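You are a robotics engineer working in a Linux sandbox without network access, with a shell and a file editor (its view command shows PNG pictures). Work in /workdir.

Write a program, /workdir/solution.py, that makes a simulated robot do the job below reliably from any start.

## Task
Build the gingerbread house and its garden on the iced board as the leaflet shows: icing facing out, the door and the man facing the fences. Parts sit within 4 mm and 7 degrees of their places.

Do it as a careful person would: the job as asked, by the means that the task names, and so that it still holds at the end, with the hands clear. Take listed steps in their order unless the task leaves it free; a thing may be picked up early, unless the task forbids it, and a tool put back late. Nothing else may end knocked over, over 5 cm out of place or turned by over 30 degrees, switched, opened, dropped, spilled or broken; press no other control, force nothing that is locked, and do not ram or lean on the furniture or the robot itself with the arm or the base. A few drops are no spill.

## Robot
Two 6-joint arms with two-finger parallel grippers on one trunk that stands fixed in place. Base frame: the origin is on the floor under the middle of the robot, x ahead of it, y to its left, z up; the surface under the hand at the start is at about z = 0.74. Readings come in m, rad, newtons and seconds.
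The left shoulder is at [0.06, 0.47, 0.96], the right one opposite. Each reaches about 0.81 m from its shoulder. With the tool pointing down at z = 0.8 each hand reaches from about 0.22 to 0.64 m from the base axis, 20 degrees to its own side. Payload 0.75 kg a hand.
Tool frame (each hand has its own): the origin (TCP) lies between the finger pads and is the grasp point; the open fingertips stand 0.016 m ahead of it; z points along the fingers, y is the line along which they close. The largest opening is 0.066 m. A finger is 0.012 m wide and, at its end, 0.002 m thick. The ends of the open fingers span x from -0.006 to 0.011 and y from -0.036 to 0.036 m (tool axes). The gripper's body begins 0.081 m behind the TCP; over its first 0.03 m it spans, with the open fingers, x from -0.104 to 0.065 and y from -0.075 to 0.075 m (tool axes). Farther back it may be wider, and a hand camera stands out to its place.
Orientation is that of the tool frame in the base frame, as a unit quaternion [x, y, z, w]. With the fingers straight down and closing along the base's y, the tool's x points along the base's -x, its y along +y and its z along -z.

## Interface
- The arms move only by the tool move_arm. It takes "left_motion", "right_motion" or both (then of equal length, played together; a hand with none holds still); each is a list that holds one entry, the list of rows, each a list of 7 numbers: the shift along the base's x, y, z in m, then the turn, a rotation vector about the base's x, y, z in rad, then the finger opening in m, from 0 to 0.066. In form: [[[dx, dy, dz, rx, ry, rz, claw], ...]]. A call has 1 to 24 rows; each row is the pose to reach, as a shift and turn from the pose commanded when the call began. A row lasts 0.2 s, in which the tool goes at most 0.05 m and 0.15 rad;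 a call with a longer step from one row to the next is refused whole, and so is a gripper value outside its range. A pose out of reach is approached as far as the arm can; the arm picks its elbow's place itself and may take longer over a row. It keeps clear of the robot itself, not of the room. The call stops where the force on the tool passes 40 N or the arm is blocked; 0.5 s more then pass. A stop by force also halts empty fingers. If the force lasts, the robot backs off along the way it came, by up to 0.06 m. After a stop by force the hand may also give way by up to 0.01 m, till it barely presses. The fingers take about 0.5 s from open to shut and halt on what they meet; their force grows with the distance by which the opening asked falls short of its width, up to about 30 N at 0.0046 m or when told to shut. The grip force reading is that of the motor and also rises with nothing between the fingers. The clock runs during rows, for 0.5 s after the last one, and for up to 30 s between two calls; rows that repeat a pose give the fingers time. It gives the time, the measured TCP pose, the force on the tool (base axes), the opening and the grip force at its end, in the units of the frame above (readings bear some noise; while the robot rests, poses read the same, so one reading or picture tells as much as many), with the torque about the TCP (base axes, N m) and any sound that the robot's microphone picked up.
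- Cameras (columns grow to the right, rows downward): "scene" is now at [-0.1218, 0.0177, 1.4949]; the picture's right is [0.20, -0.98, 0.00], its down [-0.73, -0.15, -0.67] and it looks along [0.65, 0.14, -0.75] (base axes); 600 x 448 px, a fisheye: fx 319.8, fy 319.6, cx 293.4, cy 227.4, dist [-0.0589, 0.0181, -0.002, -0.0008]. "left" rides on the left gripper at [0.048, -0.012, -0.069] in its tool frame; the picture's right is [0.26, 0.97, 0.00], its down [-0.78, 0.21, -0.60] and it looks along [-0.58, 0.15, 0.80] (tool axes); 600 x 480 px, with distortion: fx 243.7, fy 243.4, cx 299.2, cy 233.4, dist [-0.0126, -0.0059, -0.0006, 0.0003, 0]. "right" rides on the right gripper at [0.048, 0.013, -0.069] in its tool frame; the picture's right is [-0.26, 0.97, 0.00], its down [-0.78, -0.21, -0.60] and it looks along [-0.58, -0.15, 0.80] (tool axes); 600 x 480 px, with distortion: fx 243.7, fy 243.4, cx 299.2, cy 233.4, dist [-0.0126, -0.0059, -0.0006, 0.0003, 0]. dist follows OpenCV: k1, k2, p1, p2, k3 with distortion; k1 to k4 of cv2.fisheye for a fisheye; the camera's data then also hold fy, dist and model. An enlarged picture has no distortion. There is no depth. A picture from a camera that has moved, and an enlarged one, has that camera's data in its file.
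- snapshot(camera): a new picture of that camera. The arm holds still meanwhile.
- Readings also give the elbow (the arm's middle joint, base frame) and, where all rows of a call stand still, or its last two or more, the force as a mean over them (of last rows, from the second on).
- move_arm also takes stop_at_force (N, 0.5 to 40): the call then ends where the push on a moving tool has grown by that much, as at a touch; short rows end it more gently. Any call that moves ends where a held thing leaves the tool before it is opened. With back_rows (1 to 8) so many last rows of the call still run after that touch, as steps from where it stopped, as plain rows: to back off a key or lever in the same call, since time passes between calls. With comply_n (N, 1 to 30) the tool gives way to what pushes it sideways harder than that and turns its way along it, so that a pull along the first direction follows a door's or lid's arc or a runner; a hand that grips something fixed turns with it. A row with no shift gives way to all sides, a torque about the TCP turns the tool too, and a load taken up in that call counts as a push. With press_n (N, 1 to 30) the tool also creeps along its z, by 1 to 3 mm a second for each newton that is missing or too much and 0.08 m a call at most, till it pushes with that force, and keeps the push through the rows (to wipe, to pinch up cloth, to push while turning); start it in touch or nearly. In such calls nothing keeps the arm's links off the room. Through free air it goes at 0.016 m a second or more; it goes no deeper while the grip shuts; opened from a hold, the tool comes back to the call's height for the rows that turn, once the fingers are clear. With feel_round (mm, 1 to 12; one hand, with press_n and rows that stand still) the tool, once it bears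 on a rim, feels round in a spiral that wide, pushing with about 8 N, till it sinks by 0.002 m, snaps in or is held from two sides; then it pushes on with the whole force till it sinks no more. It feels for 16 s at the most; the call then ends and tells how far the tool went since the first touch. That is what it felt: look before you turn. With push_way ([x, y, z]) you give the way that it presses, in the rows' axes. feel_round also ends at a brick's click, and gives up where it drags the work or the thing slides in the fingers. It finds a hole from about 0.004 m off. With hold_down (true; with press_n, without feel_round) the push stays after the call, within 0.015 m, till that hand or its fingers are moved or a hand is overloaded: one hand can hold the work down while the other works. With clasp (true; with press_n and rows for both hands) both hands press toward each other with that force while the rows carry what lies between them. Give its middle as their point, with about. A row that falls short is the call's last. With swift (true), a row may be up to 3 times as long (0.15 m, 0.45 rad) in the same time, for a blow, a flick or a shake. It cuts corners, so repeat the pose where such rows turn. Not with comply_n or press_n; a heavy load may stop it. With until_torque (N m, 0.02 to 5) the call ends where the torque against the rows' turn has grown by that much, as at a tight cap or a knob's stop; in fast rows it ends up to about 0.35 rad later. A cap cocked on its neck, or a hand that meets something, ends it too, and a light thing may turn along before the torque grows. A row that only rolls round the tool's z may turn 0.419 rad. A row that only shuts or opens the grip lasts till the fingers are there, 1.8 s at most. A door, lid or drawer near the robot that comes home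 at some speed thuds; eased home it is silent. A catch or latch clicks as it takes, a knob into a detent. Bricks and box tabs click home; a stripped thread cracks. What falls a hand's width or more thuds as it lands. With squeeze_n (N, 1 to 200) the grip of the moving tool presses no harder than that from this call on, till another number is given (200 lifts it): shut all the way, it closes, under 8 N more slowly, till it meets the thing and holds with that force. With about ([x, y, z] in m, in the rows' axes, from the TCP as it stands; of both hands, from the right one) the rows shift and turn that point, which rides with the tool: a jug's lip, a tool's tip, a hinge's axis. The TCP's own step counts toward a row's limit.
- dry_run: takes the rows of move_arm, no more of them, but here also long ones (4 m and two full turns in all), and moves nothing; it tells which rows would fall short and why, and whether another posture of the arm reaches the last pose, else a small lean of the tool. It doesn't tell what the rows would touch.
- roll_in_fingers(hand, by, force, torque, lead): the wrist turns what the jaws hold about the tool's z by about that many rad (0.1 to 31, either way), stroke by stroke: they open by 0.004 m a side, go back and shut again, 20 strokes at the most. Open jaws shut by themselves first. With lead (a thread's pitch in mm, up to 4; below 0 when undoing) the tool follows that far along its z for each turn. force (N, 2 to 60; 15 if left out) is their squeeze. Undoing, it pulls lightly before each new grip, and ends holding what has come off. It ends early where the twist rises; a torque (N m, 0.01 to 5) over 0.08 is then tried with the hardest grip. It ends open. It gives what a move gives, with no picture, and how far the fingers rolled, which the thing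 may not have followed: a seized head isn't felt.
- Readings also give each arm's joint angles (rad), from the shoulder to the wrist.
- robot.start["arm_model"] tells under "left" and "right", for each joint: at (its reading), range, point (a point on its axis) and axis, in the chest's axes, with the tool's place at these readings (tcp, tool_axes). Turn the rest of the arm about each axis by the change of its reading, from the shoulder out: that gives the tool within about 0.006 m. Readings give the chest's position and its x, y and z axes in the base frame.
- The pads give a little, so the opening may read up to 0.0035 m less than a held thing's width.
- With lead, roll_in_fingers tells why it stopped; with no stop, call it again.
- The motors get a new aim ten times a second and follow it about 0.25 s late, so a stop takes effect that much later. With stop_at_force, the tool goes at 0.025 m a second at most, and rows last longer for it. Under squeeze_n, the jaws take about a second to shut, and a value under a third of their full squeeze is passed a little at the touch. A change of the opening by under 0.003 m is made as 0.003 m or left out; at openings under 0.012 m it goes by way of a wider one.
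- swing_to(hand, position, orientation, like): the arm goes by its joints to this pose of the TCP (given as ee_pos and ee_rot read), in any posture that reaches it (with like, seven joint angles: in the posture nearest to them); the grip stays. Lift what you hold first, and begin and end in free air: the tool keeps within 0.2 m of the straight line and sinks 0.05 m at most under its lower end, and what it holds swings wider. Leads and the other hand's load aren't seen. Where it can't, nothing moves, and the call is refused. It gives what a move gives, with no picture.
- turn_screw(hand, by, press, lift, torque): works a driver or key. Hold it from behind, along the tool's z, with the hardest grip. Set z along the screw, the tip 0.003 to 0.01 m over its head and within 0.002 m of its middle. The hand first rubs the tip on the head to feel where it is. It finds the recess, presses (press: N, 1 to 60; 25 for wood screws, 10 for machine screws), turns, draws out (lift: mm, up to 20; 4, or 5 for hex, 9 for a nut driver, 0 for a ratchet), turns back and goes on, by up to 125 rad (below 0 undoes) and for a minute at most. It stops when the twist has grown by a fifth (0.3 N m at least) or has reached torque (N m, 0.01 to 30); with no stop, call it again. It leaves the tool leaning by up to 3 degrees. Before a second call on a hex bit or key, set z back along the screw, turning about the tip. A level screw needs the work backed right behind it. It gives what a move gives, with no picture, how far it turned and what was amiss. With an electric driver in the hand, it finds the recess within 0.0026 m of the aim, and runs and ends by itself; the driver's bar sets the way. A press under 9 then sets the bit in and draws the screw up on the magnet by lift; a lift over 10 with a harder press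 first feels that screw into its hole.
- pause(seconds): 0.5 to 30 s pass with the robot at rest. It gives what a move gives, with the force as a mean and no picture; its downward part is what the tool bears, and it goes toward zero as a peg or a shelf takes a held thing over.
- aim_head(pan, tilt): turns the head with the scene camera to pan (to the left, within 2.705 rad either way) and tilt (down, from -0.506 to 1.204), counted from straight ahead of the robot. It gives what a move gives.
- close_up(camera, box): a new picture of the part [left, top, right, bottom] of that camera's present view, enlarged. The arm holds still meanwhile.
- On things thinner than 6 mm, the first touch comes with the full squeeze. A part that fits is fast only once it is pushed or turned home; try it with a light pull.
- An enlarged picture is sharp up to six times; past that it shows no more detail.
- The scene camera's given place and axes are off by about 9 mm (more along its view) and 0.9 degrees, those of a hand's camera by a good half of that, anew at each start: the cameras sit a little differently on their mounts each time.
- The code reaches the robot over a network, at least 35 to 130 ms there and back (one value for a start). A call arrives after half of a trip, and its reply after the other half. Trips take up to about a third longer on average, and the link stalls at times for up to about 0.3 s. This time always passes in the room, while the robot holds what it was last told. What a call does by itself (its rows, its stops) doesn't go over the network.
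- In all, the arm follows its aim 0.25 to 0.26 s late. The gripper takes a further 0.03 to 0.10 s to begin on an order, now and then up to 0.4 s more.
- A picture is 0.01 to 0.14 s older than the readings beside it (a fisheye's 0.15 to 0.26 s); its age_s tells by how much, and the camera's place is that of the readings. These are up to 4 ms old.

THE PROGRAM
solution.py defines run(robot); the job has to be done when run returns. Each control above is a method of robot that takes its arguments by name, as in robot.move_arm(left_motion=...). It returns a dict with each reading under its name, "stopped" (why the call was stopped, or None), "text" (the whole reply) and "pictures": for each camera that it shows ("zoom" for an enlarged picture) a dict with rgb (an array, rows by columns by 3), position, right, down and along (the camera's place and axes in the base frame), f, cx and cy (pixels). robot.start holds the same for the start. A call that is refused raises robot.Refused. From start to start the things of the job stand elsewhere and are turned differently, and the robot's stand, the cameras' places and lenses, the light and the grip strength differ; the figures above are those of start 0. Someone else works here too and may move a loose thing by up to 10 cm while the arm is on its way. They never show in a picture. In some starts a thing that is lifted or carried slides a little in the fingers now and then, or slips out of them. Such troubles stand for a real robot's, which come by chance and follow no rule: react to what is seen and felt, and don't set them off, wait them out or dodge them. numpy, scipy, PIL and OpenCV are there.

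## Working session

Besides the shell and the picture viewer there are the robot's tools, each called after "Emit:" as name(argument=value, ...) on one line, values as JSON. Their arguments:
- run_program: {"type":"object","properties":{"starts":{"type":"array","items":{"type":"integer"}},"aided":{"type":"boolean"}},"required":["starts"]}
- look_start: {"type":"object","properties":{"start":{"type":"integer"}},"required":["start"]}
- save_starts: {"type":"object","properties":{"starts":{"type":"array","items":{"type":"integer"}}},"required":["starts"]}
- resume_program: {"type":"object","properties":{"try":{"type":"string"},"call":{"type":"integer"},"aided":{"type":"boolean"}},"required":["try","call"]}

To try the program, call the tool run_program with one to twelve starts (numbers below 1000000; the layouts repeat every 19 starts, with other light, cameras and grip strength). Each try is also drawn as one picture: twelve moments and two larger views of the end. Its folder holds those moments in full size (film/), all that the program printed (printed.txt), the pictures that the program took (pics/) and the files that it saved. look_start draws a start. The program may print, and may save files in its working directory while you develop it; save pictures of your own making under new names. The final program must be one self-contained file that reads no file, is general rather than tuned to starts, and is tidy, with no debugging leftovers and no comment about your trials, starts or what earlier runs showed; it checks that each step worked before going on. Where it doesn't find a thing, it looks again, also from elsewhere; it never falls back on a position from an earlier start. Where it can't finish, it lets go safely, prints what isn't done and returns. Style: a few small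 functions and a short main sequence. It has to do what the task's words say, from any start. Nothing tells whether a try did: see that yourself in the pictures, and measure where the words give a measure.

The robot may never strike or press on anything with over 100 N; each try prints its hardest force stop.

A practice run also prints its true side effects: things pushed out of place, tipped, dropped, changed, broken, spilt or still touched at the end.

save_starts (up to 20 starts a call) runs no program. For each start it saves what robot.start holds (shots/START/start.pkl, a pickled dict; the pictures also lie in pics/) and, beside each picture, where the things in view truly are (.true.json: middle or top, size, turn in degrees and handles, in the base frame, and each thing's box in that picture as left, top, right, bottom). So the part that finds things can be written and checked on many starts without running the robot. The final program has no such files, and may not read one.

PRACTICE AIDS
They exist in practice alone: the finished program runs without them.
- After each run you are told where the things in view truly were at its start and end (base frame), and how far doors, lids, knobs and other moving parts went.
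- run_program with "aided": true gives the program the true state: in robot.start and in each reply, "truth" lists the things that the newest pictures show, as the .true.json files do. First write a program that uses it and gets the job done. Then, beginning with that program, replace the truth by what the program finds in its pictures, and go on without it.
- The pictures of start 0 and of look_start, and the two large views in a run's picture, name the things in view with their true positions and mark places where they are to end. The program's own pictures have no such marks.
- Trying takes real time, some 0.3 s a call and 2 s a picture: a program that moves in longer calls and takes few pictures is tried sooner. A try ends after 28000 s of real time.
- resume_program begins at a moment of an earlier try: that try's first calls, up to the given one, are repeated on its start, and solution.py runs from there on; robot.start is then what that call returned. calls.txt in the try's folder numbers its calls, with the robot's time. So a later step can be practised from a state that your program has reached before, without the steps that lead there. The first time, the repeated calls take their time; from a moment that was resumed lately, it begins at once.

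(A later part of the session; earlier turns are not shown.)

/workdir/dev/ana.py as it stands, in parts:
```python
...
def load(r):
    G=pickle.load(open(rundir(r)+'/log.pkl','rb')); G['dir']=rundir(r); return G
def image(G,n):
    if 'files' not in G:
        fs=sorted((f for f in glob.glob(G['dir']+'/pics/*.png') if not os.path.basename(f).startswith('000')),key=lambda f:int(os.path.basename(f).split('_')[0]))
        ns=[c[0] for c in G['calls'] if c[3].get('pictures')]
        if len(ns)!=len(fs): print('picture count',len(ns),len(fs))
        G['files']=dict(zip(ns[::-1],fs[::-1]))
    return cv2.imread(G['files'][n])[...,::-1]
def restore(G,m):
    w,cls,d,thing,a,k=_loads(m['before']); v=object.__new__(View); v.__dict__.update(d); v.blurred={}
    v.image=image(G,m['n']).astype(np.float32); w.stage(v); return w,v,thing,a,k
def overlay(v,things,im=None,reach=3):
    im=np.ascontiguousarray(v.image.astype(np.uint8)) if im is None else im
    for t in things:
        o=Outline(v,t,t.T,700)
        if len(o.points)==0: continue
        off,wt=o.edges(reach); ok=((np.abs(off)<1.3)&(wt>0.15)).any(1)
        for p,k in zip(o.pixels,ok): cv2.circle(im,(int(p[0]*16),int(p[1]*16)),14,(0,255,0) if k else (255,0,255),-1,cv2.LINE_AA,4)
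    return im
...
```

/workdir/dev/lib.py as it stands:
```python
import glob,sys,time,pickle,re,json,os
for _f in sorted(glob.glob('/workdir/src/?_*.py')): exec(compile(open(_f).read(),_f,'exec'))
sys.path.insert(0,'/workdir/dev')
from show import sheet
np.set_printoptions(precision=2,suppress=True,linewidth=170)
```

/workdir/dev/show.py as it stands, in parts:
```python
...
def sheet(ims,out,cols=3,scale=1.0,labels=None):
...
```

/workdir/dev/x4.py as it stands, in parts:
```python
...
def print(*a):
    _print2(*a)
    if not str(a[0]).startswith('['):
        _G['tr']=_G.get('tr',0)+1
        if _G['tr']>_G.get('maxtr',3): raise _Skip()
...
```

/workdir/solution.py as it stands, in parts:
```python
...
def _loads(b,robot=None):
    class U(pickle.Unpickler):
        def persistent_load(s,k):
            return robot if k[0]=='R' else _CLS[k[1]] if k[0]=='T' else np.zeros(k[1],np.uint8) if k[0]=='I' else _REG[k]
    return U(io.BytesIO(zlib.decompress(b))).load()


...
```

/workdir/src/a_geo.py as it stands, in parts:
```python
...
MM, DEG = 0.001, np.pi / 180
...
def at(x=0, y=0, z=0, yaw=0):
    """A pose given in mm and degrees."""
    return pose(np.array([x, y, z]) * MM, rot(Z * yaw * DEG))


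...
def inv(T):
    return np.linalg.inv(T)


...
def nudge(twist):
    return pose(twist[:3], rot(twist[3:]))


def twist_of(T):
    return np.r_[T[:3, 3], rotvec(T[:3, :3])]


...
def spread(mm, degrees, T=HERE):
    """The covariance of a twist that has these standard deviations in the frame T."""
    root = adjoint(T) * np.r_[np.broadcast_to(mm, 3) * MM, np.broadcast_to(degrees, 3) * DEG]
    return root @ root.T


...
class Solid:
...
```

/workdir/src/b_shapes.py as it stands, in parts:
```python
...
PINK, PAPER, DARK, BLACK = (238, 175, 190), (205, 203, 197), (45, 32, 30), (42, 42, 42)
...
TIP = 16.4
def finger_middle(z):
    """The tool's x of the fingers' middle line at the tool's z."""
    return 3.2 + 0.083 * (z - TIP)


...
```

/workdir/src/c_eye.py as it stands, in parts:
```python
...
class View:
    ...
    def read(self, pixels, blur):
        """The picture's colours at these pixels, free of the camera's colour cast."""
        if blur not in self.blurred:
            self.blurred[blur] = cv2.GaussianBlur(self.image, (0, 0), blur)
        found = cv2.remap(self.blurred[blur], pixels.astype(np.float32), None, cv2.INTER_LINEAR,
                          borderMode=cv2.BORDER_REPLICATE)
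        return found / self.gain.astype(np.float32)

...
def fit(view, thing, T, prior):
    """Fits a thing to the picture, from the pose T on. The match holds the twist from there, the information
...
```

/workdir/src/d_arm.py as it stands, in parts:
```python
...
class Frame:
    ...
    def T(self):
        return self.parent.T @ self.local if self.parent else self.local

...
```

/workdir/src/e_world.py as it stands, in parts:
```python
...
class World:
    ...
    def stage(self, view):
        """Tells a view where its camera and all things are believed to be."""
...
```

Emit:
run_program(starts=[32,42,38,33,46,31,49,43], aided=true)

```text
start 32: the program ran to its end; ended at 311 s after 185 calls; force stops 0; side effects: none; picture: runs/011_start32/film.png
truly, at the start (base frame, m): iced board middle [0.427, -0.007, 0.756], turned -90.0 degrees; gingerbread door gable middle [0.47, 0.229, 0.812], turned -91.0 degrees; gingerbread window gable middle [0.541, 0.228, 0.812], turned -91.0 degrees; gingerbread side wall middle [0.331, 0.232, 0.783], turned -91.0 degrees; gingerbread side wall middle [0.401, 0.23, 0.783], turned -91.0 degrees; gingerbread roof middle [0.347, 0.391, 0.754], turned -90.0 degrees; gingerbread roof middle [0.565, 0.474, 0.754], turned 73.0 degrees; biscuit tree middle [0.556, -0.258, 0.793], turned -98.0 degrees; biscuit tree middle [0.545, -0.342, 0.793], turned -98.0 degrees; gingerbread man middle [0.466, -0.289, 0.786], turned -98.0 degrees; wafer fence middle [0.387, -0.236, 0.772], turned -98.0 degrees; wafer fence middle [0.376, -0.319, 0.772], turned -98.0 degrees; red lollipop middle [0.592, -0.409, 0.748], turned 136.0 degrees; yellow lollipop middle [0.595, -0.19, 0.753], turned 145.0 degrees;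 candy stick middle [0.34, -0.431, 0.758], turned -115.0 degrees; wall stand middle [0.436, 0.23, 0.751], turned -91.0 degrees
truly, at the end (base frame, m): iced board middle [0.427, -0.007, 0.756], turned -90.0 degrees; gingerbread door gable middle [0.415, -0.007, 0.814], turned -90.0 degrees; gingerbread window gable middle [0.508, -0.007, 0.814], turned 90.0 degrees; gingerbread side wall middle [0.463, -0.057, 0.785], turned 0.0 degrees; gingerbread side wall middle [0.461, 0.044, 0.785], turned -180.0 degrees; gingerbread roof middle [0.347, 0.391, 0.754], turned -90.0 degrees; gingerbread roof middle [0.565, 0.474, 0.754], turned 73.0 degrees; biscuit tree middle [0.556, -0.258, 0.793], turned -98.0 degrees; biscuit tree middle [0.545, -0.342, 0.793], turned -98.0 degrees; gingerbread man middle [0.466, -0.289, 0.786], turned -98.0 degrees; wafer fence middle [0.387, -0.236, 0.772], turned -98.0 degrees; wafer fence middle [0.376, -0.319, 0.772], turned -98.0 degrees; red lollipop middle [0.592, -0.409, 0.748], turned 136.0 degrees; yellow lollipop middle [0.595, -0.19, 0.753], turned 145.0 degrees; candy stick middle [0.34, -0.431, 0.758], turned -115.0 degrees; candy rest middle [0.34, -0.431, 0.748], turned -115.0 degrees
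[47] layout 13 unknown []
[73] DONE 0 0.04 t=147
[97] DONE 1 0.05 t=179
[126] DONE 2 0.07 t=220
[178] DONE 3 0.24 t=303
[185] misfits [0.06, 0.11, 0.11, 0.34]
calls 185 sim 311 s real 819 s cpu 34 s

start 42: the program ran to its end; ended at 150 s after 71 calls; force stops 0; side effects: none; picture: runs/011_start42/film.png
truly, at the start (base frame, m): iced board middle [0.462, 0.028, 0.756], turned -90.0 degrees; gingerbread door gable middle [0.509, 0.264, 0.812], turned -94.0 degrees; gingerbread window gable middle [0.58, 0.258, 0.812], turned -94.0 degrees; gingerbread side wall middle [0.371, 0.274, 0.783], turned -94.0 degrees; gingerbread side wall middle [0.44, 0.269, 0.783], turned -94.0 degrees; gingerbread roof middle [0.362, 0.487, 0.754], turned 167.0 degrees; gingerbread roof middle [0.676, 0.441, 0.754], turned -155.0 degrees; biscuit tree middle [0.592, -0.244, 0.793], turned -103.0 degrees; biscuit tree middle [0.572, -0.326, 0.793], turned -103.0 degrees; gingerbread man middle [0.499, -0.265, 0.786], turned -103.0 degrees; wafer fence middle [0.426, -0.205, 0.772], turned -103.0 degrees; wafer fence middle [0.407, -0.287, 0.772], turned -103.0 degrees; red lollipop middle [0.391, -0.165, 0.758], turned 115.0 degrees; yellow lollipop middle [0.367, -0.274, 0.772], turned 169.0 degrees; candy stick middle [0.459, -0.423, 0.758], turned -90.0 degrees; wall stand middle [0.475, 0.266, 0.751], turned -94.0 degrees
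truly, at the end (base frame, m): iced board middle [0.462, 0.028, 0.756], turned -90.0 degrees; gingerbread door gable middle [0.509, 0.264, 0.812], turned -94.0 degrees; gingerbread window gable middle [0.58, 0.258, 0.812], turned -94.0 degrees; gingerbread side wall middle [0.371, 0.274, 0.783], turned -94.0 degrees; gingerbread side wall middle [0.44, 0.269, 0.783], turned -94.0 degrees; gingerbread roof middle [0.362, 0.487, 0.754], turned 167.0 degrees; gingerbread roof middle [0.676, 0.441, 0.754], turned -155.0 degrees; biscuit tree middle [0.592, -0.244, 0.793], turned -103.0 degrees; biscuit tree middle [0.572, -0.326, 0.793], turned -103.0 degrees; gingerbread man middle [0.499, -0.265, 0.786], turned -103.0 degrees; wafer fence middle [0.426, -0.205, 0.772], turned -103.0 degrees; wafer fence middle [0.407, -0.287, 0.772], turned -103.0 degrees; red lollipop middle [0.391, -0.165, 0.758], turned 115.0 degrees; yellow lollipop middle [0.367, -0.274, 0.772], turned 169.0 degrees; candy stick middle [0.459, -0.423, 0.758], turned -90.0 degrees; trimmings stand middle [0.499, -0.265, 0.754], turned -103.0 degrees
Traceback (most recent call last):
  File "solution.py", line 1886, in run
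    try: _main(_Robot(robot))
         ~~~~~^^^^^^^^^^^^^^^
  File "solution.py", line 1903, in _main
    w=World(robot); get_ready(w); P=list(itertools.chain(*STEPS))
                    ~~~~~~~~~^^^
  File "solution.py", line 1871, in get_ready
    if not _G.get('resumed'): _get_ready(w); _ck(w,'ready')
                              ~~~~~~~~~~^^^
  File "solution.py", line 1502, in get_ready
    calibrate(world, arm)
    ~~~~~~~~~^^^^^^^^^^^^
  File "solution.py", line 1471, in calibrate
    raise Trouble(f'the {arm.name} camera doesn\'t make out the board')
<run_path>.Trouble: the right camera doesn't make out the board

calls 71 sim 150 s real 435 s cpu 21 s

start 38: the program ran to its end; ended at 144 s after 72 calls; force stops 0; side effects: none; picture: runs/011_start38/film.png
truly, at the start (base frame, m): iced board middle [0.498, -0.078, 0.756], turned -90.0 degrees; gingerbread door gable middle [0.552, 0.199, 0.812], turned -85.0 degrees; gingerbread window gable middle [0.623, 0.206, 0.812], turned -85.0 degrees; gingerbread side wall middle [0.413, 0.187, 0.783], turned -85.0 degrees; gingerbread side wall middle [0.483, 0.193, 0.783], turned -85.0 degrees; gingerbread roof middle [0.405, 0.412, 0.754], turned -114.0 degrees; gingerbread roof middle [0.748, 0.36, 0.754], turned 51.0 degrees; biscuit tree middle [0.625, -0.343, 0.793], turned -98.0 degrees; biscuit tree middle [0.613, -0.426, 0.793], turned -98.0 degrees; gingerbread man middle [0.535, -0.372, 0.786], turned -98.0 degrees; wafer fence middle [0.457, -0.319, 0.772], turned -98.0 degrees; wafer fence middle [0.445, -0.402, 0.772], turned -98.0 degrees; red lollipop middle [0.799, -0.422, 0.748], turned 64.0 degrees; yellow lollipop middle [0.498, -0.486, 0.748], turned 122.0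 degrees; candy stick middle [0.57, -0.519, 0.758], turned -94.0 degrees; wall stand middle [0.518, 0.196, 0.751], turned -85.0 degrees
truly, at the end (base frame, m): iced board middle [0.498, -0.078, 0.756], turned -90.0 degrees; gingerbread door gable middle [0.552, 0.199, 0.812], turned -85.0 degrees; gingerbread window gable middle [0.623, 0.206, 0.812], turned -85.0 degrees; gingerbread side wall middle [0.413, 0.187, 0.783], turned -85.0 degrees; gingerbread side wall middle [0.483, 0.193, 0.783], turned -85.0 degrees; gingerbread roof middle [0.405, 0.412, 0.754], turned -114.0 degrees; gingerbread roof middle [0.748, 0.36, 0.754], turned 51.0 degrees; biscuit tree middle [0.625, -0.343, 0.793], turned -98.0 degrees; biscuit tree middle [0.613, -0.426, 0.793], turned -98.0 degrees; gingerbread man middle [0.535, -0.372, 0.786], turned -98.0 degrees; wafer fence middle [0.457, -0.319, 0.772], turned -98.0 degrees; wafer fence middle [0.445, -0.402, 0.772], turned -98.0 degrees; yellow lollipop middle [0.498, -0.486, 0.748], turned 122.0 degrees; candy stick middle [0.57, -0.519, 0.758], turned -94.0 degrees; trimmings stand middle [0.535, -0.372, 0.754], turned -98.0 degrees; leaflet middle [0.821, -0.079, 0.873], turned -89.0 degrees
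Traceback (most recent call last):
  File "solution.py", line 1886, in run
    try: _main(_Robot(robot))
         ~~~~~^^^^^^^^^^^^^^^
  File "solution.py", line 1903, in _main
    w=World(robot); get_ready(w); P=list(itertools.chain(*STEPS))
                    ~~~~~~~~~^^^
  File "solution.py", line 1871, in get_ready
    if not _G.get('resumed'): _get_ready(w); _ck(w,'ready')
                              ~~~~~~~~~~^^^
  File "solution.py", line 1502, in get_ready
    calibrate(world, arm)
    ~~~~~~~~~^^^^^^^^^^^^
  File "solution.py", line 1471, in calibrate
    raise Trouble(f'the {arm.name} camera doesn\'t make out the board')
<run_path>.Trouble: the right camera doesn't make out the board

calls 72 sim 144 s real 422 s cpu 20 s

start 33: the program ran to its end; ended at 271 s after 165 calls; force stops 0; side effects: none; picture: runs/011_start33/film.png
truly, at the start (base frame, m): iced board middle [0.462, -0.113, 0.756], turned -90.0 degrees; gingerbread door gable middle [0.515, 0.167, 0.812], turned -80.0 degrees; gingerbread window gable middle [0.585, 0.179, 0.812], turned -80.0 degrees; gingerbread side wall middle [0.378, 0.144, 0.783], turned -80.0 degrees; gingerbread side wall middle [0.447, 0.155, 0.783], turned -80.0 degrees; gingerbread roof middle [0.346, 0.371, 0.754], turned -93.0 degrees; gingerbread roof middle [0.681, 0.364, 0.754], turned -134.0 degrees; biscuit tree middle [0.553, -0.343, 0.793], turned -90.0 degrees; biscuit tree middle [0.553, -0.427, 0.793], turned -90.0 degrees; gingerbread man middle [0.468, -0.385, 0.786], turned -90.0 degrees; wafer fence middle [0.383, -0.343, 0.772], turned -90.0 degrees; wafer fence middle [0.383, -0.427, 0.772], turned -90.0 degrees; red lollipop middle [0.771, -0.345, 0.748],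 turned 71.0 degrees; yellow lollipop middle [0.646, -0.66, 0.748], turned 21.0 degrees; candy stick middle [0.433, -0.526, 0.758], turned -86.0 degrees; wall stand middle [0.481, 0.161, 0.751], turned -80.0 degrees
truly, at the end (base frame, m): iced board middle [0.463, -0.113, 0.756], turned -90.0 degrees; gingerbread door gable middle [0.515, 0.167, 0.812], turned -80.0 degrees; gingerbread window gable middle [0.585, 0.179, 0.812], turned -80.0 degrees; gingerbread side wall middle [0.378, 0.144, 0.783], turned -80.0 degrees; gingerbread side wall middle [0.447, 0.155, 0.783], turned -80.0 degrees; gingerbread roof middle [0.346, 0.371, 0.754], turned -93.0 degrees; gingerbread roof middle [0.681, 0.364, 0.754], turned -134.0 degrees; biscuit tree middle [0.523, -0.228, 0.796], turned -91.0 degrees; biscuit tree middle [0.553, -0.427, 0.793], turned -90.0 degrees; gingerbread man middle [0.468, -0.385, 0.786], turned -90.0 degrees; wafer fence middle [0.383, -0.343, 0.772], turned -90.0 degrees; wafer fence middle [0.383, -0.427, 0.772], turned -90.0 degrees; red lollipop middle [0.771, -0.345, 0.748], turned 71.0 degrees; yellow lollipop middle [0.424, -0.226, 0.791], turned 166.0 degrees; candy stick middle [0.433, -0.526, 0.758], turned -86.0 degrees; candy rest middle [0.433, -0.526, 0.748], turned -86.0 degrees
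[47] layout 14 unknown []
[53] no grip gets the red lollipop to its place
[62] no grip gets the red lollipop to its place
[71] no grip gets the red lollipop to its place
[80] no grip gets the red lollipop to its place
[80] SKIP 9 red lollipop 
[107] the yellow lollipop doesn't go in
[125] DONE 10 0.17 t=224
[148] the tree doesn't go in
[161] DONE 8 0.05 t=265
[165] misfits [149.16, 0.41, 0.16]
calls 165 sim 270 s real 815 s cpu 51 s

start 46: the program ran to its end; ended at 391 s after 230 calls; force stops 0; side effects: gb lolly1 is still touched; picture: runs/011_start46/film.png
truly, at the start (base frame, m): iced board middle [0.392, 0.028, 0.756], turned -90.0 degrees; gingerbread door gable middle [0.453, 0.266, 0.812], turned -95.0 degrees; gingerbread window gable middle [0.524, 0.26, 0.812], turned -95.0 degrees; gingerbread side wall middle [0.315, 0.279, 0.783], turned -95.0 degrees; gingerbread side wall middle [0.384, 0.272, 0.783], turned -95.0 degrees; gingerbread roof middle [0.338, 0.444, 0.754], turned -121.0 degrees; gingerbread roof middle [0.5, 0.518, 0.754], turned 13.0 degrees; biscuit tree middle [0.485, -0.212, 0.793], turned -84.0 degrees; biscuit tree middle [0.493, -0.296, 0.793], turned -84.0 degrees; gingerbread man middle [0.404, -0.262, 0.786], turned -84.0 degrees; wafer fence middle [0.315, -0.229, 0.772], turned -84.0 degrees; wafer fence middle [0.324, -0.312, 0.772], turned -84.0 degrees; red lollipop middle [0.525, -0.063, 0.752], turned 28.0 degrees; yellow lollipop middle [0.211, -0.173, 0.748], turned -180.0 degrees; candy stick middle [0.43, -0.418, 0.758], turned -128.0 degrees; wall stand middle [0.419, 0.269, 0.751], turned -95.0 degrees
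truly, at the end (base frame, m): iced board middle [0.392, 0.028, 0.756], turned -90.0 degrees; gingerbread door gable middle [0.453, 0.266, 0.812], turned -95.0 degrees; gingerbread window gable middle [0.524, 0.26, 0.812], turned -95.0 degrees; gingerbread side wall middle [0.315, 0.279, 0.783], turned -95.0 degrees; gingerbread side wall middle [0.384, 0.272, 0.783], turned -95.0 degrees; gingerbread roof middle [0.338, 0.444, 0.754], turned -121.0 degrees; gingerbread roof middle [0.5, 0.518, 0.754], turned 13.0 degrees; biscuit tree middle [0.484, -0.212, 0.793], turned -84.0 degrees; biscuit tree middle [0.493, -0.296, 0.793], turned -84.0 degrees; gingerbread man middle [0.404, -0.262, 0.786], turned -84.0 degrees; wafer fence middle [0.298, -0.022, 0.774], turned 90.0 degrees; wafer fence middle [0.323, -0.313, 0.772], turned -84.0 degrees; red lollipop middle [0.351, 0.14, 0.791], turned -165.0 degrees; yellow lollipop middle [0.229, 0.619, 1.049], turned 17.0 degrees; candy stick middle [0.43, -0.418, 0.758], turned -128.0 degrees; candy rest middle [0.43, -0.418, 0.748], turned -128.0 degrees
[56] layout 8 unknown ['yellow lollipop']
[84] DONE 9 0.10 t=156
[104] no grip gets the yellow lollipop to its place
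[131] the yellow lollipop doesn't go in
[145] the yellow lollipop isn't where it should be
[199] the yellow lollipop doesn't go in
[199] SKIP 10 yellow lollipop 
[225] DONE 13 0.12 t=384
[230] misfits [0.13, inf, 0.26]
calls 230 sim 391 s real 1039 s cpu 55 s

start 31: the program ran to its end; ended at 228 s after 132 calls; force stops 0; side effects: none; picture: runs/011_start31/film.png
truly, at the start (base frame, m): iced board middle [0.392, -0.113, 0.756], turned -90.0 degrees; gingerbread door gable middle [0.448, 0.139, 0.812], turned -88.0 degrees; gingerbread window gable middle [0.519, 0.142, 0.812], turned -88.0 degrees; gingerbread side wall middle [0.309, 0.133, 0.783], turned -88.0 degrees; gingerbread side wall middle [0.379, 0.136, 0.783], turned -88.0 degrees; gingerbread roof middle [0.353, 0.386, 0.754], turned -47.0 degrees; gingerbread roof middle [0.599, 0.341, 0.754], turned -126.0 degrees; biscuit tree middle [0.482, -0.343, 0.793], turned -90.0 degrees; biscuit tree middle [0.482, -0.427, 0.793], turned -90.0 degrees; gingerbread man middle [0.397, -0.385, 0.786], turned -90.0 degrees; wafer fence middle [0.312, -0.343, 0.772], turned -90.0 degrees; wafer fence middle [0.312, -0.427, 0.772], turned -90.0 degrees; red lollipop middle [0.518, -0.167, 0.748], turned -175.0 degrees; yellow lollipop middle [0.519, -0.367, 0.753], turned -137.0 degrees; candy stick middle [0.426, -0.572, 0.758], turned -116.0 degrees; trimmings stand middle [0.397, -0.385, 0.754], turned -90.0 degrees
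truly, at the end (base frame, m): iced board middle [0.392, -0.113, 0.756], turned -90.0 degrees; gingerbread door gable middle [0.448, 0.139, 0.812], turned -88.0 degrees; gingerbread window gable middle [0.519, 0.142, 0.812], turned -88.0 degrees; gingerbread side wall middle [0.309, 0.133, 0.783], turned -88.0 degrees; gingerbread side wall middle [0.379, 0.136, 0.783], turned -88.0 degrees; gingerbread roof middle [0.353, 0.386, 0.754], turned -47.0 degrees; gingerbread roof middle [0.599, 0.341, 0.754], turned -126.0 degrees; biscuit tree middle [0.482, -0.343, 0.793], turned -90.0 degrees; biscuit tree middle [0.482, -0.427, 0.793], turned -90.0 degrees; gingerbread man middle [0.397, -0.385, 0.786], turned -90.0 degrees; wafer fence middle [0.312, -0.343, 0.772], turned -90.0 degrees; wafer fence middle [0.312, -0.427, 0.772], turned -90.0 degrees; red lollipop middle [0.352, -0.001, 0.791], turned -5.0 degrees; yellow lollipop middle [0.353, -0.224, 0.791], turned -179.0 degrees; candy stick middle [0.426, -0.572, 0.758], turned -116.0 degrees; candy rest middle [0.426, -0.572, 0.748], turned -116.0 degrees
[48] layout 12 unknown []
[95] DONE 9 0.26 t=169
[127] DONE 10 0.30 t=220
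[132] misfits [0.28, 0.45]
calls 132 sim 227 s real 668 s cpu 28 s

start 49: the program ran to its end; ended at 250 s after 119 calls; force stops 0; side effects: none; picture: runs/011_start49/film.png
truly, at the start (base frame, m): iced board middle [0.462, 0.028, 0.756], turned -90.0 degrees; gingerbread door gable middle [0.511, 0.292, 0.812], turned -85.0 degrees; gingerbread window gable middle [0.582, 0.298, 0.812], turned -85.0 degrees; gingerbread side wall middle [0.373, 0.279, 0.783], turned -85.0 degrees; gingerbread side wall middle [0.442, 0.285, 0.783], turned -85.0 degrees; gingerbread roof middle [0.382, 0.547, 0.754], turned -52.0 degrees; gingerbread roof middle [0.616, 0.484, 0.754], turned 158.0 degrees; biscuit tree middle [0.566, -0.201, 0.793], turned -84.0 degrees; biscuit tree middle [0.575, -0.285, 0.793], turned -84.0 degrees; gingerbread man middle [0.486, -0.252, 0.786], turned -84.0 degrees; wafer fence middle [0.397, -0.219, 0.772], turned -84.0 degrees; wafer fence middle [0.406, -0.303, 0.772], turned -84.0 degrees; red lollipop middle [0.666, -0.092, 0.748], turned -7.0 degrees; yellow lollipop middle [0.638, -0.365, 0.752], turned 140.0 degrees; candy stick middle [0.366, -0.396, 0.758], turned -100.0 degrees; wall stand middle [0.477, 0.289, 0.751], turned -85.0 degrees
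truly, at the end (base frame, m): iced board middle [0.462, 0.028, 0.756], turned -90.0 degrees; gingerbread door gable middle [0.511, 0.292, 0.812], turned -85.0 degrees; gingerbread window gable middle [0.582, 0.298, 0.812], turned -85.0 degrees; gingerbread side wall middle [0.373, 0.279, 0.783], turned -85.0 degrees; gingerbread side wall middle [0.442, 0.285, 0.783], turned -85.0 degrees; gingerbread roof middle [0.382, 0.547, 0.754], turned -52.0 degrees; gingerbread roof middle [0.616, 0.484, 0.754], turned 158.0 degrees; biscuit tree middle [0.566, -0.201, 0.793], turned -84.0 degrees; biscuit tree middle [0.575, -0.285, 0.793], turned -84.0 degrees; gingerbread man middle [0.486, -0.252, 0.786], turned -84.0 degrees; wafer fence middle [0.397, -0.219, 0.772], turned -84.0 degrees; wafer fence middle [0.406, -0.303, 0.772], turned -84.0 degrees; red lollipop middle [0.666, -0.092, 0.748], turned -7.0 degrees; yellow lollipop middle [0.424, -0.083, 0.791], turned -164.0 degrees; candy stick middle [0.366, -0.396, 0.758], turned -100.0 degrees; candy rest middle [0.366, -0.396, 0.748], turned -100.0 degrees
[51] layout 11 unknown []
[56] no grip gets the red lollipop to its place
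[64] no grip gets the red lollipop to its place
[72] no grip gets the red lollipop to its place
[80] no grip gets the red lollipop to its place
[80] SKIP 9 red lollipop 
[115] DONE 10 0.22 t=243
[119] misfits [102.81, 0.36]
calls 119 sim 250 s real 618 s cpu 44 s

start 43: the program ran to its end; ended at 300 s after 164 calls; force stops 0; side effects: none; picture: runs/011_start43/film.png
truly, at the start (base frame, m): iced board middle [0.462, 0.028, 0.756], turned -90.0 degrees; gingerbread door gable middle [0.518, 0.263, 0.812], turned -94.0 degrees; gingerbread window gable middle [0.589, 0.258, 0.812], turned -94.0 degrees; gingerbread side wall middle [0.379, 0.273, 0.783], turned -94.0 degrees; gingerbread side wall middle [0.449, 0.268, 0.783], turned -94.0 degrees; gingerbread roof middle [0.369, 0.502, 0.754], turned 1.0 degrees; gingerbread roof middle [0.604, 0.493, 0.754], turned 166.0 degrees; biscuit tree middle [0.577, -0.227, 0.793], turned -93.0 degrees; biscuit tree middle [0.572, -0.311, 0.793], turned -93.0 degrees; gingerbread man middle [0.49, -0.265, 0.786], turned -93.0 degrees; wafer fence middle [0.407, -0.218, 0.772], turned -93.0 degrees; wafer fence middle [0.403, -0.302, 0.772], turned -93.0 degrees; red lollipop middle [0.337, -0.035, 0.748], turned 141.0 degrees; yellow lollipop middle [0.353, -0.364, 0.757], turned 51.0 degrees; candy stick middle [0.348, -0.414, 0.758], turned -59.0 degrees; wall stand middle [0.484, 0.266, 0.751], turned -94.0 degrees
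truly, at the end (base frame, m): iced board middle [0.462, 0.028, 0.756], turned -90.0 degrees; gingerbread door gable middle [0.518, 0.263, 0.812], turned -94.0 degrees; gingerbread window gable middle [0.589, 0.258, 0.812], turned -94.0 degrees; gingerbread side wall middle [0.379, 0.273, 0.783], turned -94.0 degrees; gingerbread side wall middle [0.449, 0.268, 0.783], turned -94.0 degrees; gingerbread roof middle [0.369, 0.502, 0.754], turned 1.0 degrees; gingerbread roof middle [0.604, 0.493, 0.754], turned 166.0 degrees; biscuit tree middle [0.577, -0.227, 0.793], turned -93.0 degrees; biscuit tree middle [0.572, -0.311, 0.793], turned -93.0 degrees; gingerbread man middle [0.49, -0.265, 0.786], turned -93.0 degrees; wafer fence middle [0.407, -0.218, 0.772], turned -93.0 degrees; wafer fence middle [0.403, -0.302, 0.772], turned -93.0 degrees; red lollipop middle [0.423, 0.14, 0.791], turned -88.0 degrees; yellow lollipop middle [0.514, -0.089, 0.768], turned -89.0 degrees; candy stick middle [0.348, -0.414, 0.758], turned -59.0 degrees; candy rest middle [0.348, -0.414, 0.748], turned -59.0 degrees
[50] layout 5 unknown []
[78] DONE 9 0.18 t=162
[107] the yellow lollipop doesn't go in
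[121] the yellow lollipop isn't where it should be
[143] the yellow lollipop isn't where it should be
[160] the yellow lollipop isn't where it should be
[160] SKIP 10 yellow lollipop 
[164] misfits [0.19, 29.02]
calls 164 sim 300 s real 760 s cpu 37 s
```

```bash
cd /workdir && timeout 100 python dev/ana.py 11:42 ls 14 80; echo; timeout 100 python dev/ana.py 11:38 ls 14 80; for s in 32 33 46 31 49 43; do timeout 100 python dev/ana.py 11:$s ls 0 60 | grep -o '[lr] fingers [^|]*' | tr '\n' ';'; echo; done
```

```text
8:n14 s roof + 0.88/450 d0.5,1.7 | 9:n15 s red lolli + 0.97/188 d0.6,1.0 | 10:n16 s yellow lo + 0.87/138 d0.8,1.3 | 11:n17 s candy res + 0.83/222 d1.6,0.3 | 12:n19 l fingers + 0.69/448 0.71/450 d0.0,0.0 | 13:n20 l iced boar + 0.83/450 0.84/450 d4.7,0.3 | 14:n23 l fingers + 0.80/320 d0.2,0.1 | 15:n24 l iced boar + 0.86/450 0.88/450 d1.2,0.1 | 16:n28 l iced boar + 0.94/450 d0.5,0.0 | 17:n30 l iced boar + 0.89/450 d0.1,0.0 | 18:n34 r fingers NO 0.48/450 | 19:n35 r iced boar + 0.86/450 0.84/450 d0.8,0.1 | 20:n38 r fingers + 0.57/349 d1.7,0.2 | 21:n39 r iced boar + 0.83/450 0.83/450 d2.3,0.0 | 22:n43 r fingers NO 0.44/371 | 23:n44 r iced boar + 0.86/450 d0.4,0.0 | 24:n48 r fingers NO 0.50/450 | 25:n49 r iced boar + 0.86/450 0.87/450 d0.8,0.1 | 26:n53 r fingers NO 0.36/436 | 27:n54 r iced boar + 0.91/450 0.90/450 d0.7,0.1 | 28:n56 r fingers NO 0.34/450 | 29:n57 r iced boar + 0.90/450 0.90/450 d0.5,0.0 | 30:n59 r fingers NO 0.39/418 | 31:n60 r iced boar + 0.89/449 0.88/450 d0.5,0.1 | 32:n63 r fingers NO 0.35/450 | 33:n64 r iced boar + 0.85/450 d0.2,0.0 | 34:n67 r fingers NO 0.34/450 | 35:n68 r iced boar + 0.88/450 d0.2,0.0 | 36:n70 r fingers NO 0.33/450 | 37:n71 r iced boar + 0.81/450 d0.0,0.0

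8:n14 s roof + 0.93/450 d0.9,0.4 | 9:n15 s roof + 0.85/450 d1.4,0.5 | 10:n16 s red lolli + 0.89/117 d0.8,0.4 | 11:n17 s yellow lo + 0.91/125 d1.4,2.1 | 12:n19 l fingers NO 0.40/450 | 13:n20 l iced boar + 0.74/390 0.86/450 d11.1,0.5 | 14:n23 l fingers + 0.74/364 0.83/368 d2.7,0.3 | 15:n24 l iced boar + 0.89/450 0.88/450 d2.0,0.1 | 16:n28 l fingers + 0.69/450 d0.0,0.0 | 17:n29 l iced boar + 0.94/450 d0.2,0.0 | 18:n31 l iced boar + 0.88/450 d0.1,0.0 | 19:n35 r fingers NO 0.39/450 | 20:n36 r iced boar + 0.82/450 0.83/450 d6.6,0.4 | 21:n39 r fingers + 0.50/358 0.52/381 d3.6,0.4 | 22:n40 r iced boar + 0.75/450 0.73/450 d0.8,0.1 | 23:n44 r fingers NO 0.33/450 | 24:n45 r iced boar + 0.92/450 0.96/450 d1.7,0.3 | 25:n47 r fingers NO 0.40/342 | 26:n48 r iced boar + 0.79/450 d0.8,0.0 | 27:n52 r fingers NO 0.29/450 | 28:n53 r iced boar + 0.87/450 d0.4,0.1 | 29:n57 r fingers NO 0.29/450 | 30:n58 r iced boar + 0.88/450 0.88/450 d0.9,0.0 | 31:n60 r fingers NO 0.28/450 | 32:n61 r iced boar + 0.86/450 d0.1,0.0 | 33:n63 r fingers NO 0.30/450 | 34:n64 r iced boar + 0.88/450 0.87/450 d0.1,0.0 | 35:n67 r fingers NO 0.25/450 | 36:n68 r iced boar + 0.84/450 d0.1,0.0 | 37:n71 r fingers NO 0.29/450 | 38:n72 r iced boar + 0.87/450 d0.1,0.0
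l fingers + 0.57/441 0.77/438 d0.0,0.0 ;l fingers + 0.94/321 d0.2,0.1 ;r fingers + 0.60/437 0.63/425 d0.0,0.0 ;r fingers + 0.73/449 d0.1,0.0 ;
l fingers + 0.69/450 0.70/450 d0.0,0.0 ;l fingers + 0.92/355 d0.1,0.0 ;r fingers + 0.74/450 d0.0,0.0 ;r fingers + 0.90/338 d0.1,0.1 ;
l fingers NO 0.40/450 ;l fingers + 0.83/318 0.80/330 d6.1,0.5 ;l fingers + 0.75/450 d0.1,0.0 ;r fingers + 0.57/444 0.59/450 d0.0,0.0 ;r fingers + 0.69/330 d0.1,0.1 ;
l fingers + 0.60/450 0.57/450 d0.0,0.0 ;l fingers + 0.86/436 d0.2,0.1 ;r fingers NO 0.28/450 ;r fingers NO 0.46/403 ;r fingers + 0.64/450 d1.2,0.3 ;r fingers + 0.64/450 d0.1,0.1 ;
l fingers + 0.65/450 0.69/450 d0.0,0.0 ;l fingers + 0.81/326 d0.4,0.1 ;r fingers + 0.74/450 d0.0,0.0 ;r fingers + 0.90/342 d0.1,0.1 ;
l fingers + 0.72/437 0.72/437 d0.0,0.0 ;l fingers + 0.87/321 d0.1,0.1 ;r fingers + 0.72/449 0.74/450 d0.0,0.0 ;r fingers + 0.89/325 d0.1,0.1 ;
```

```bash
cd /workdir && timeout 100 python dev/ana.py 11:42 see 2 0.9 18 20 26 34 && cp pics/m.png pics/m1.png
```

```text
(no output)
```

View /workdir/pics/m1.png

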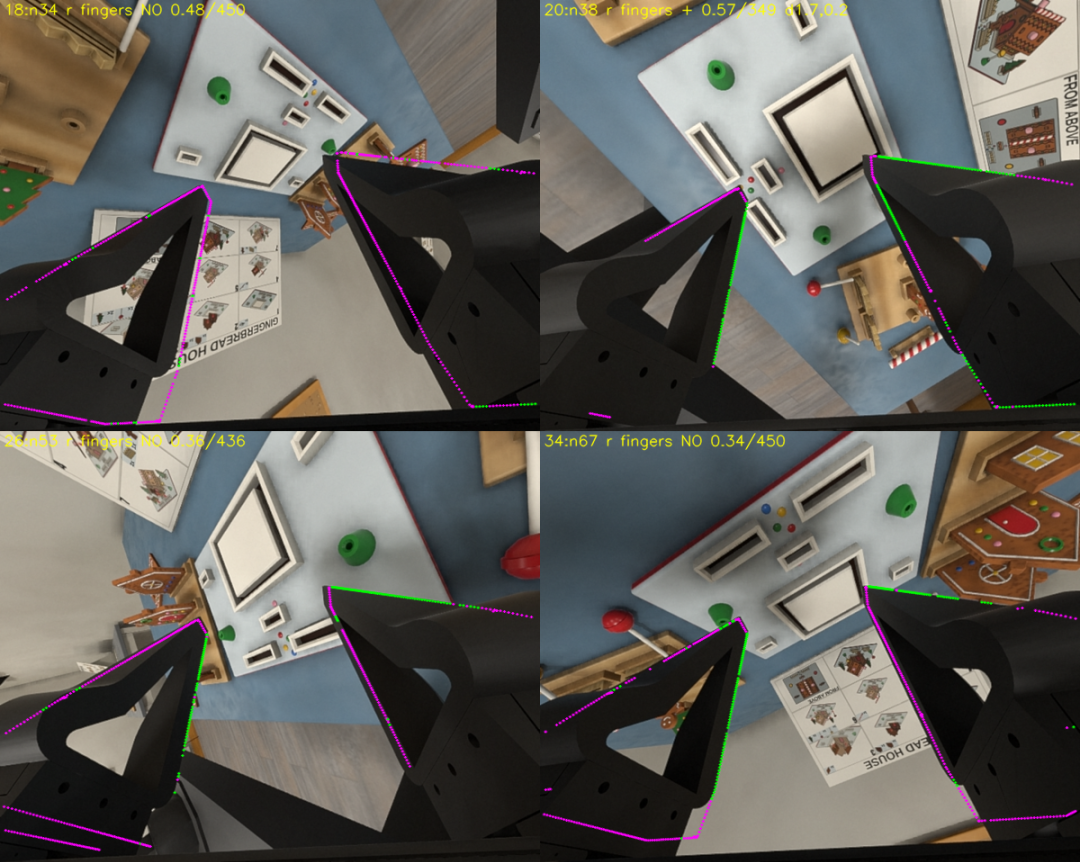

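```bash
cd /workdir && cat > dev/t18.py <<'E'
exec(open('/workdir/dev/ana.py').read().split("if __name__")[0])
ims=[];lab=[]
def tips(gap,cutz=-33.5):
    stations = ((TIP, 5, 5, -0.1, 1.4), (-33.5, 19.5, 18.7, 5.1, 24))
    rings = [[(finger_middle(z) + s * w, gap / 2 + y, z) for w, y in ((w0, y0), (w1, y1)) for s in (1, -1)] for z, w0, w1, y0, y1 in stations]
    return Solid([(np.vstack(rings) * (1, side, 1), BLACK) for side in (1, -1)])
for r in sys.argv[1:]:
    G=load(r)
    for cam in 'left','right':
        ms=[m for m in G['meas'] if m['name']=='fingers' and m['cam']==cam]
        w,v,t,a,k=restore(G,ms[0]); arm=w.arms[cam=='right']; out=[]
        L0=arm.camera.local.copy()
        for m in ms[:4]:
            v.image=image(G,m['n']).astype(np.float32); v.blurred={}
            d=_loads(m['before'])[2]; v.f,v.c=d['f'],d['c']; v.size=d['size']
            res=[]
            for s in itertools.product((-4,4),repeat=3):
                w.stage(v); v.solids={t:v.solids[t]}
                f=fit(v,t,t.T@at(*s),spread(3,0.5,L0)); res.append((round(f.share,2),twist_of(inv(L0)@at(*s)@nudge(f.twist)@L0)))
            res.sort(key=lambda x:-x[0]); x=res[0][1]
            print(r,cam,[float(a) for a,_ in res],(x[:3]/MM).round(1),(x[3:]/DEG).round(2),'gap',round(arm.gap,1))
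            if m is ms[1] and cam=='right':
                arm.camera.local=L0@inv(nudge(x)); w.stage(v); v.solids={t:v.solids[t]}; ims.append(overlay(v,[t])); lab.append(r); arm.camera.local=L0
sheet(ims,'/workdir/pics/m.png',2,0.9,lab)
E
timeout 500 python dev/t18.py 11:42 11:38
```

```text
11:42 left [0.73, 0.71, 0.71, 0.42, 0.4, 0.25, 0.23, 0.23] [ 2.3  0.  -3.9] [ 0.05 -0.09 -0.16] gap 66.0
11:42 left [0.6, 0.59, 0.49, 0.44, 0.28, 0.23, 0.21, 0.15] [ 4.2 -2.3  3.3] [-0.12 -0.07  0.03] gap 66.0
11:42 right [0.65, 0.65, 0.61, 0.48, 0.41, 0.25, 0.21, 0.2] [-4.2 -0.8  7.7] [ 0.08 -0.04 -0.01] gap 66.0
11:42 right [0.61, 0.56, 0.39, 0.3, 0.24, 0.21, 0.21, 0.21] [-4.2 -0.8  7.7] [ 0.1  -0.04 -0.04] gap 66.0
11:42 right [0.55, 0.54, 0.45, 0.42, 0.28, 0.24, 0.23, 0.21] [-4.6 -0.5  6.8] [ 0.06 -0.04 -0.08] gap 66.0
11:42 right [0.64, 0.63, 0.52, 0.45, 0.36, 0.24, 0.22, 0.2] [-3.4  2.3 -2.2] [ 0.13 -0.03  0.06] gap 66.0
11:38 left [0.68, 0.68, 0.67, 0.67, 0.57, 0.38, 0.33, 0.25] [-4.5  2.   6.6] [-0.06 -0.03 -0.04] gap 66.0
11:38 left [0.68, 0.67, 0.48, 0.46, 0.44, 0.28, 0.25, 0.23] [-3.8  2.3  6.7] [-0.01 -0.33  0.04] gap 66.0
11:38 left [0.69, 0.53, 0.51, 0.4, 0.3, 0.24, 0.23, 0.08] [-4.5  2.   6.7] [-0.07 -0.03 -0.06] gap 66.0
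11:38 right [0.61, 0.58, 0.49, 0.27, 0.27, 0.26, 0.25, 0.21] [0.2 5.1 0.4] [ 0.03  0.12 -0.13] gap 66.0
11:38 right [0.48, 0.42, 0.4, 0.32, 0.26, 0.23, 0.21, 0.16] [ 3.7  5.9 -1.4] [-0.01 -0.08  0.1 ] gap 66.0
11:38 right [0.55, 0.45, 0.43, 0.31, 0.3, 0.26, 0.24, 0.24] [ 3.9  5.8 -1.6] [-0.03 -0.08  0.13] gap 66.0
11:38 right [0.45, 0.4, 0.38, 0.34, 0.23, 0.21, 0.09, 0.06] [ 3.7  5.8 -1.3] [-0.04 -0.07  0.07] gap 66.0
```

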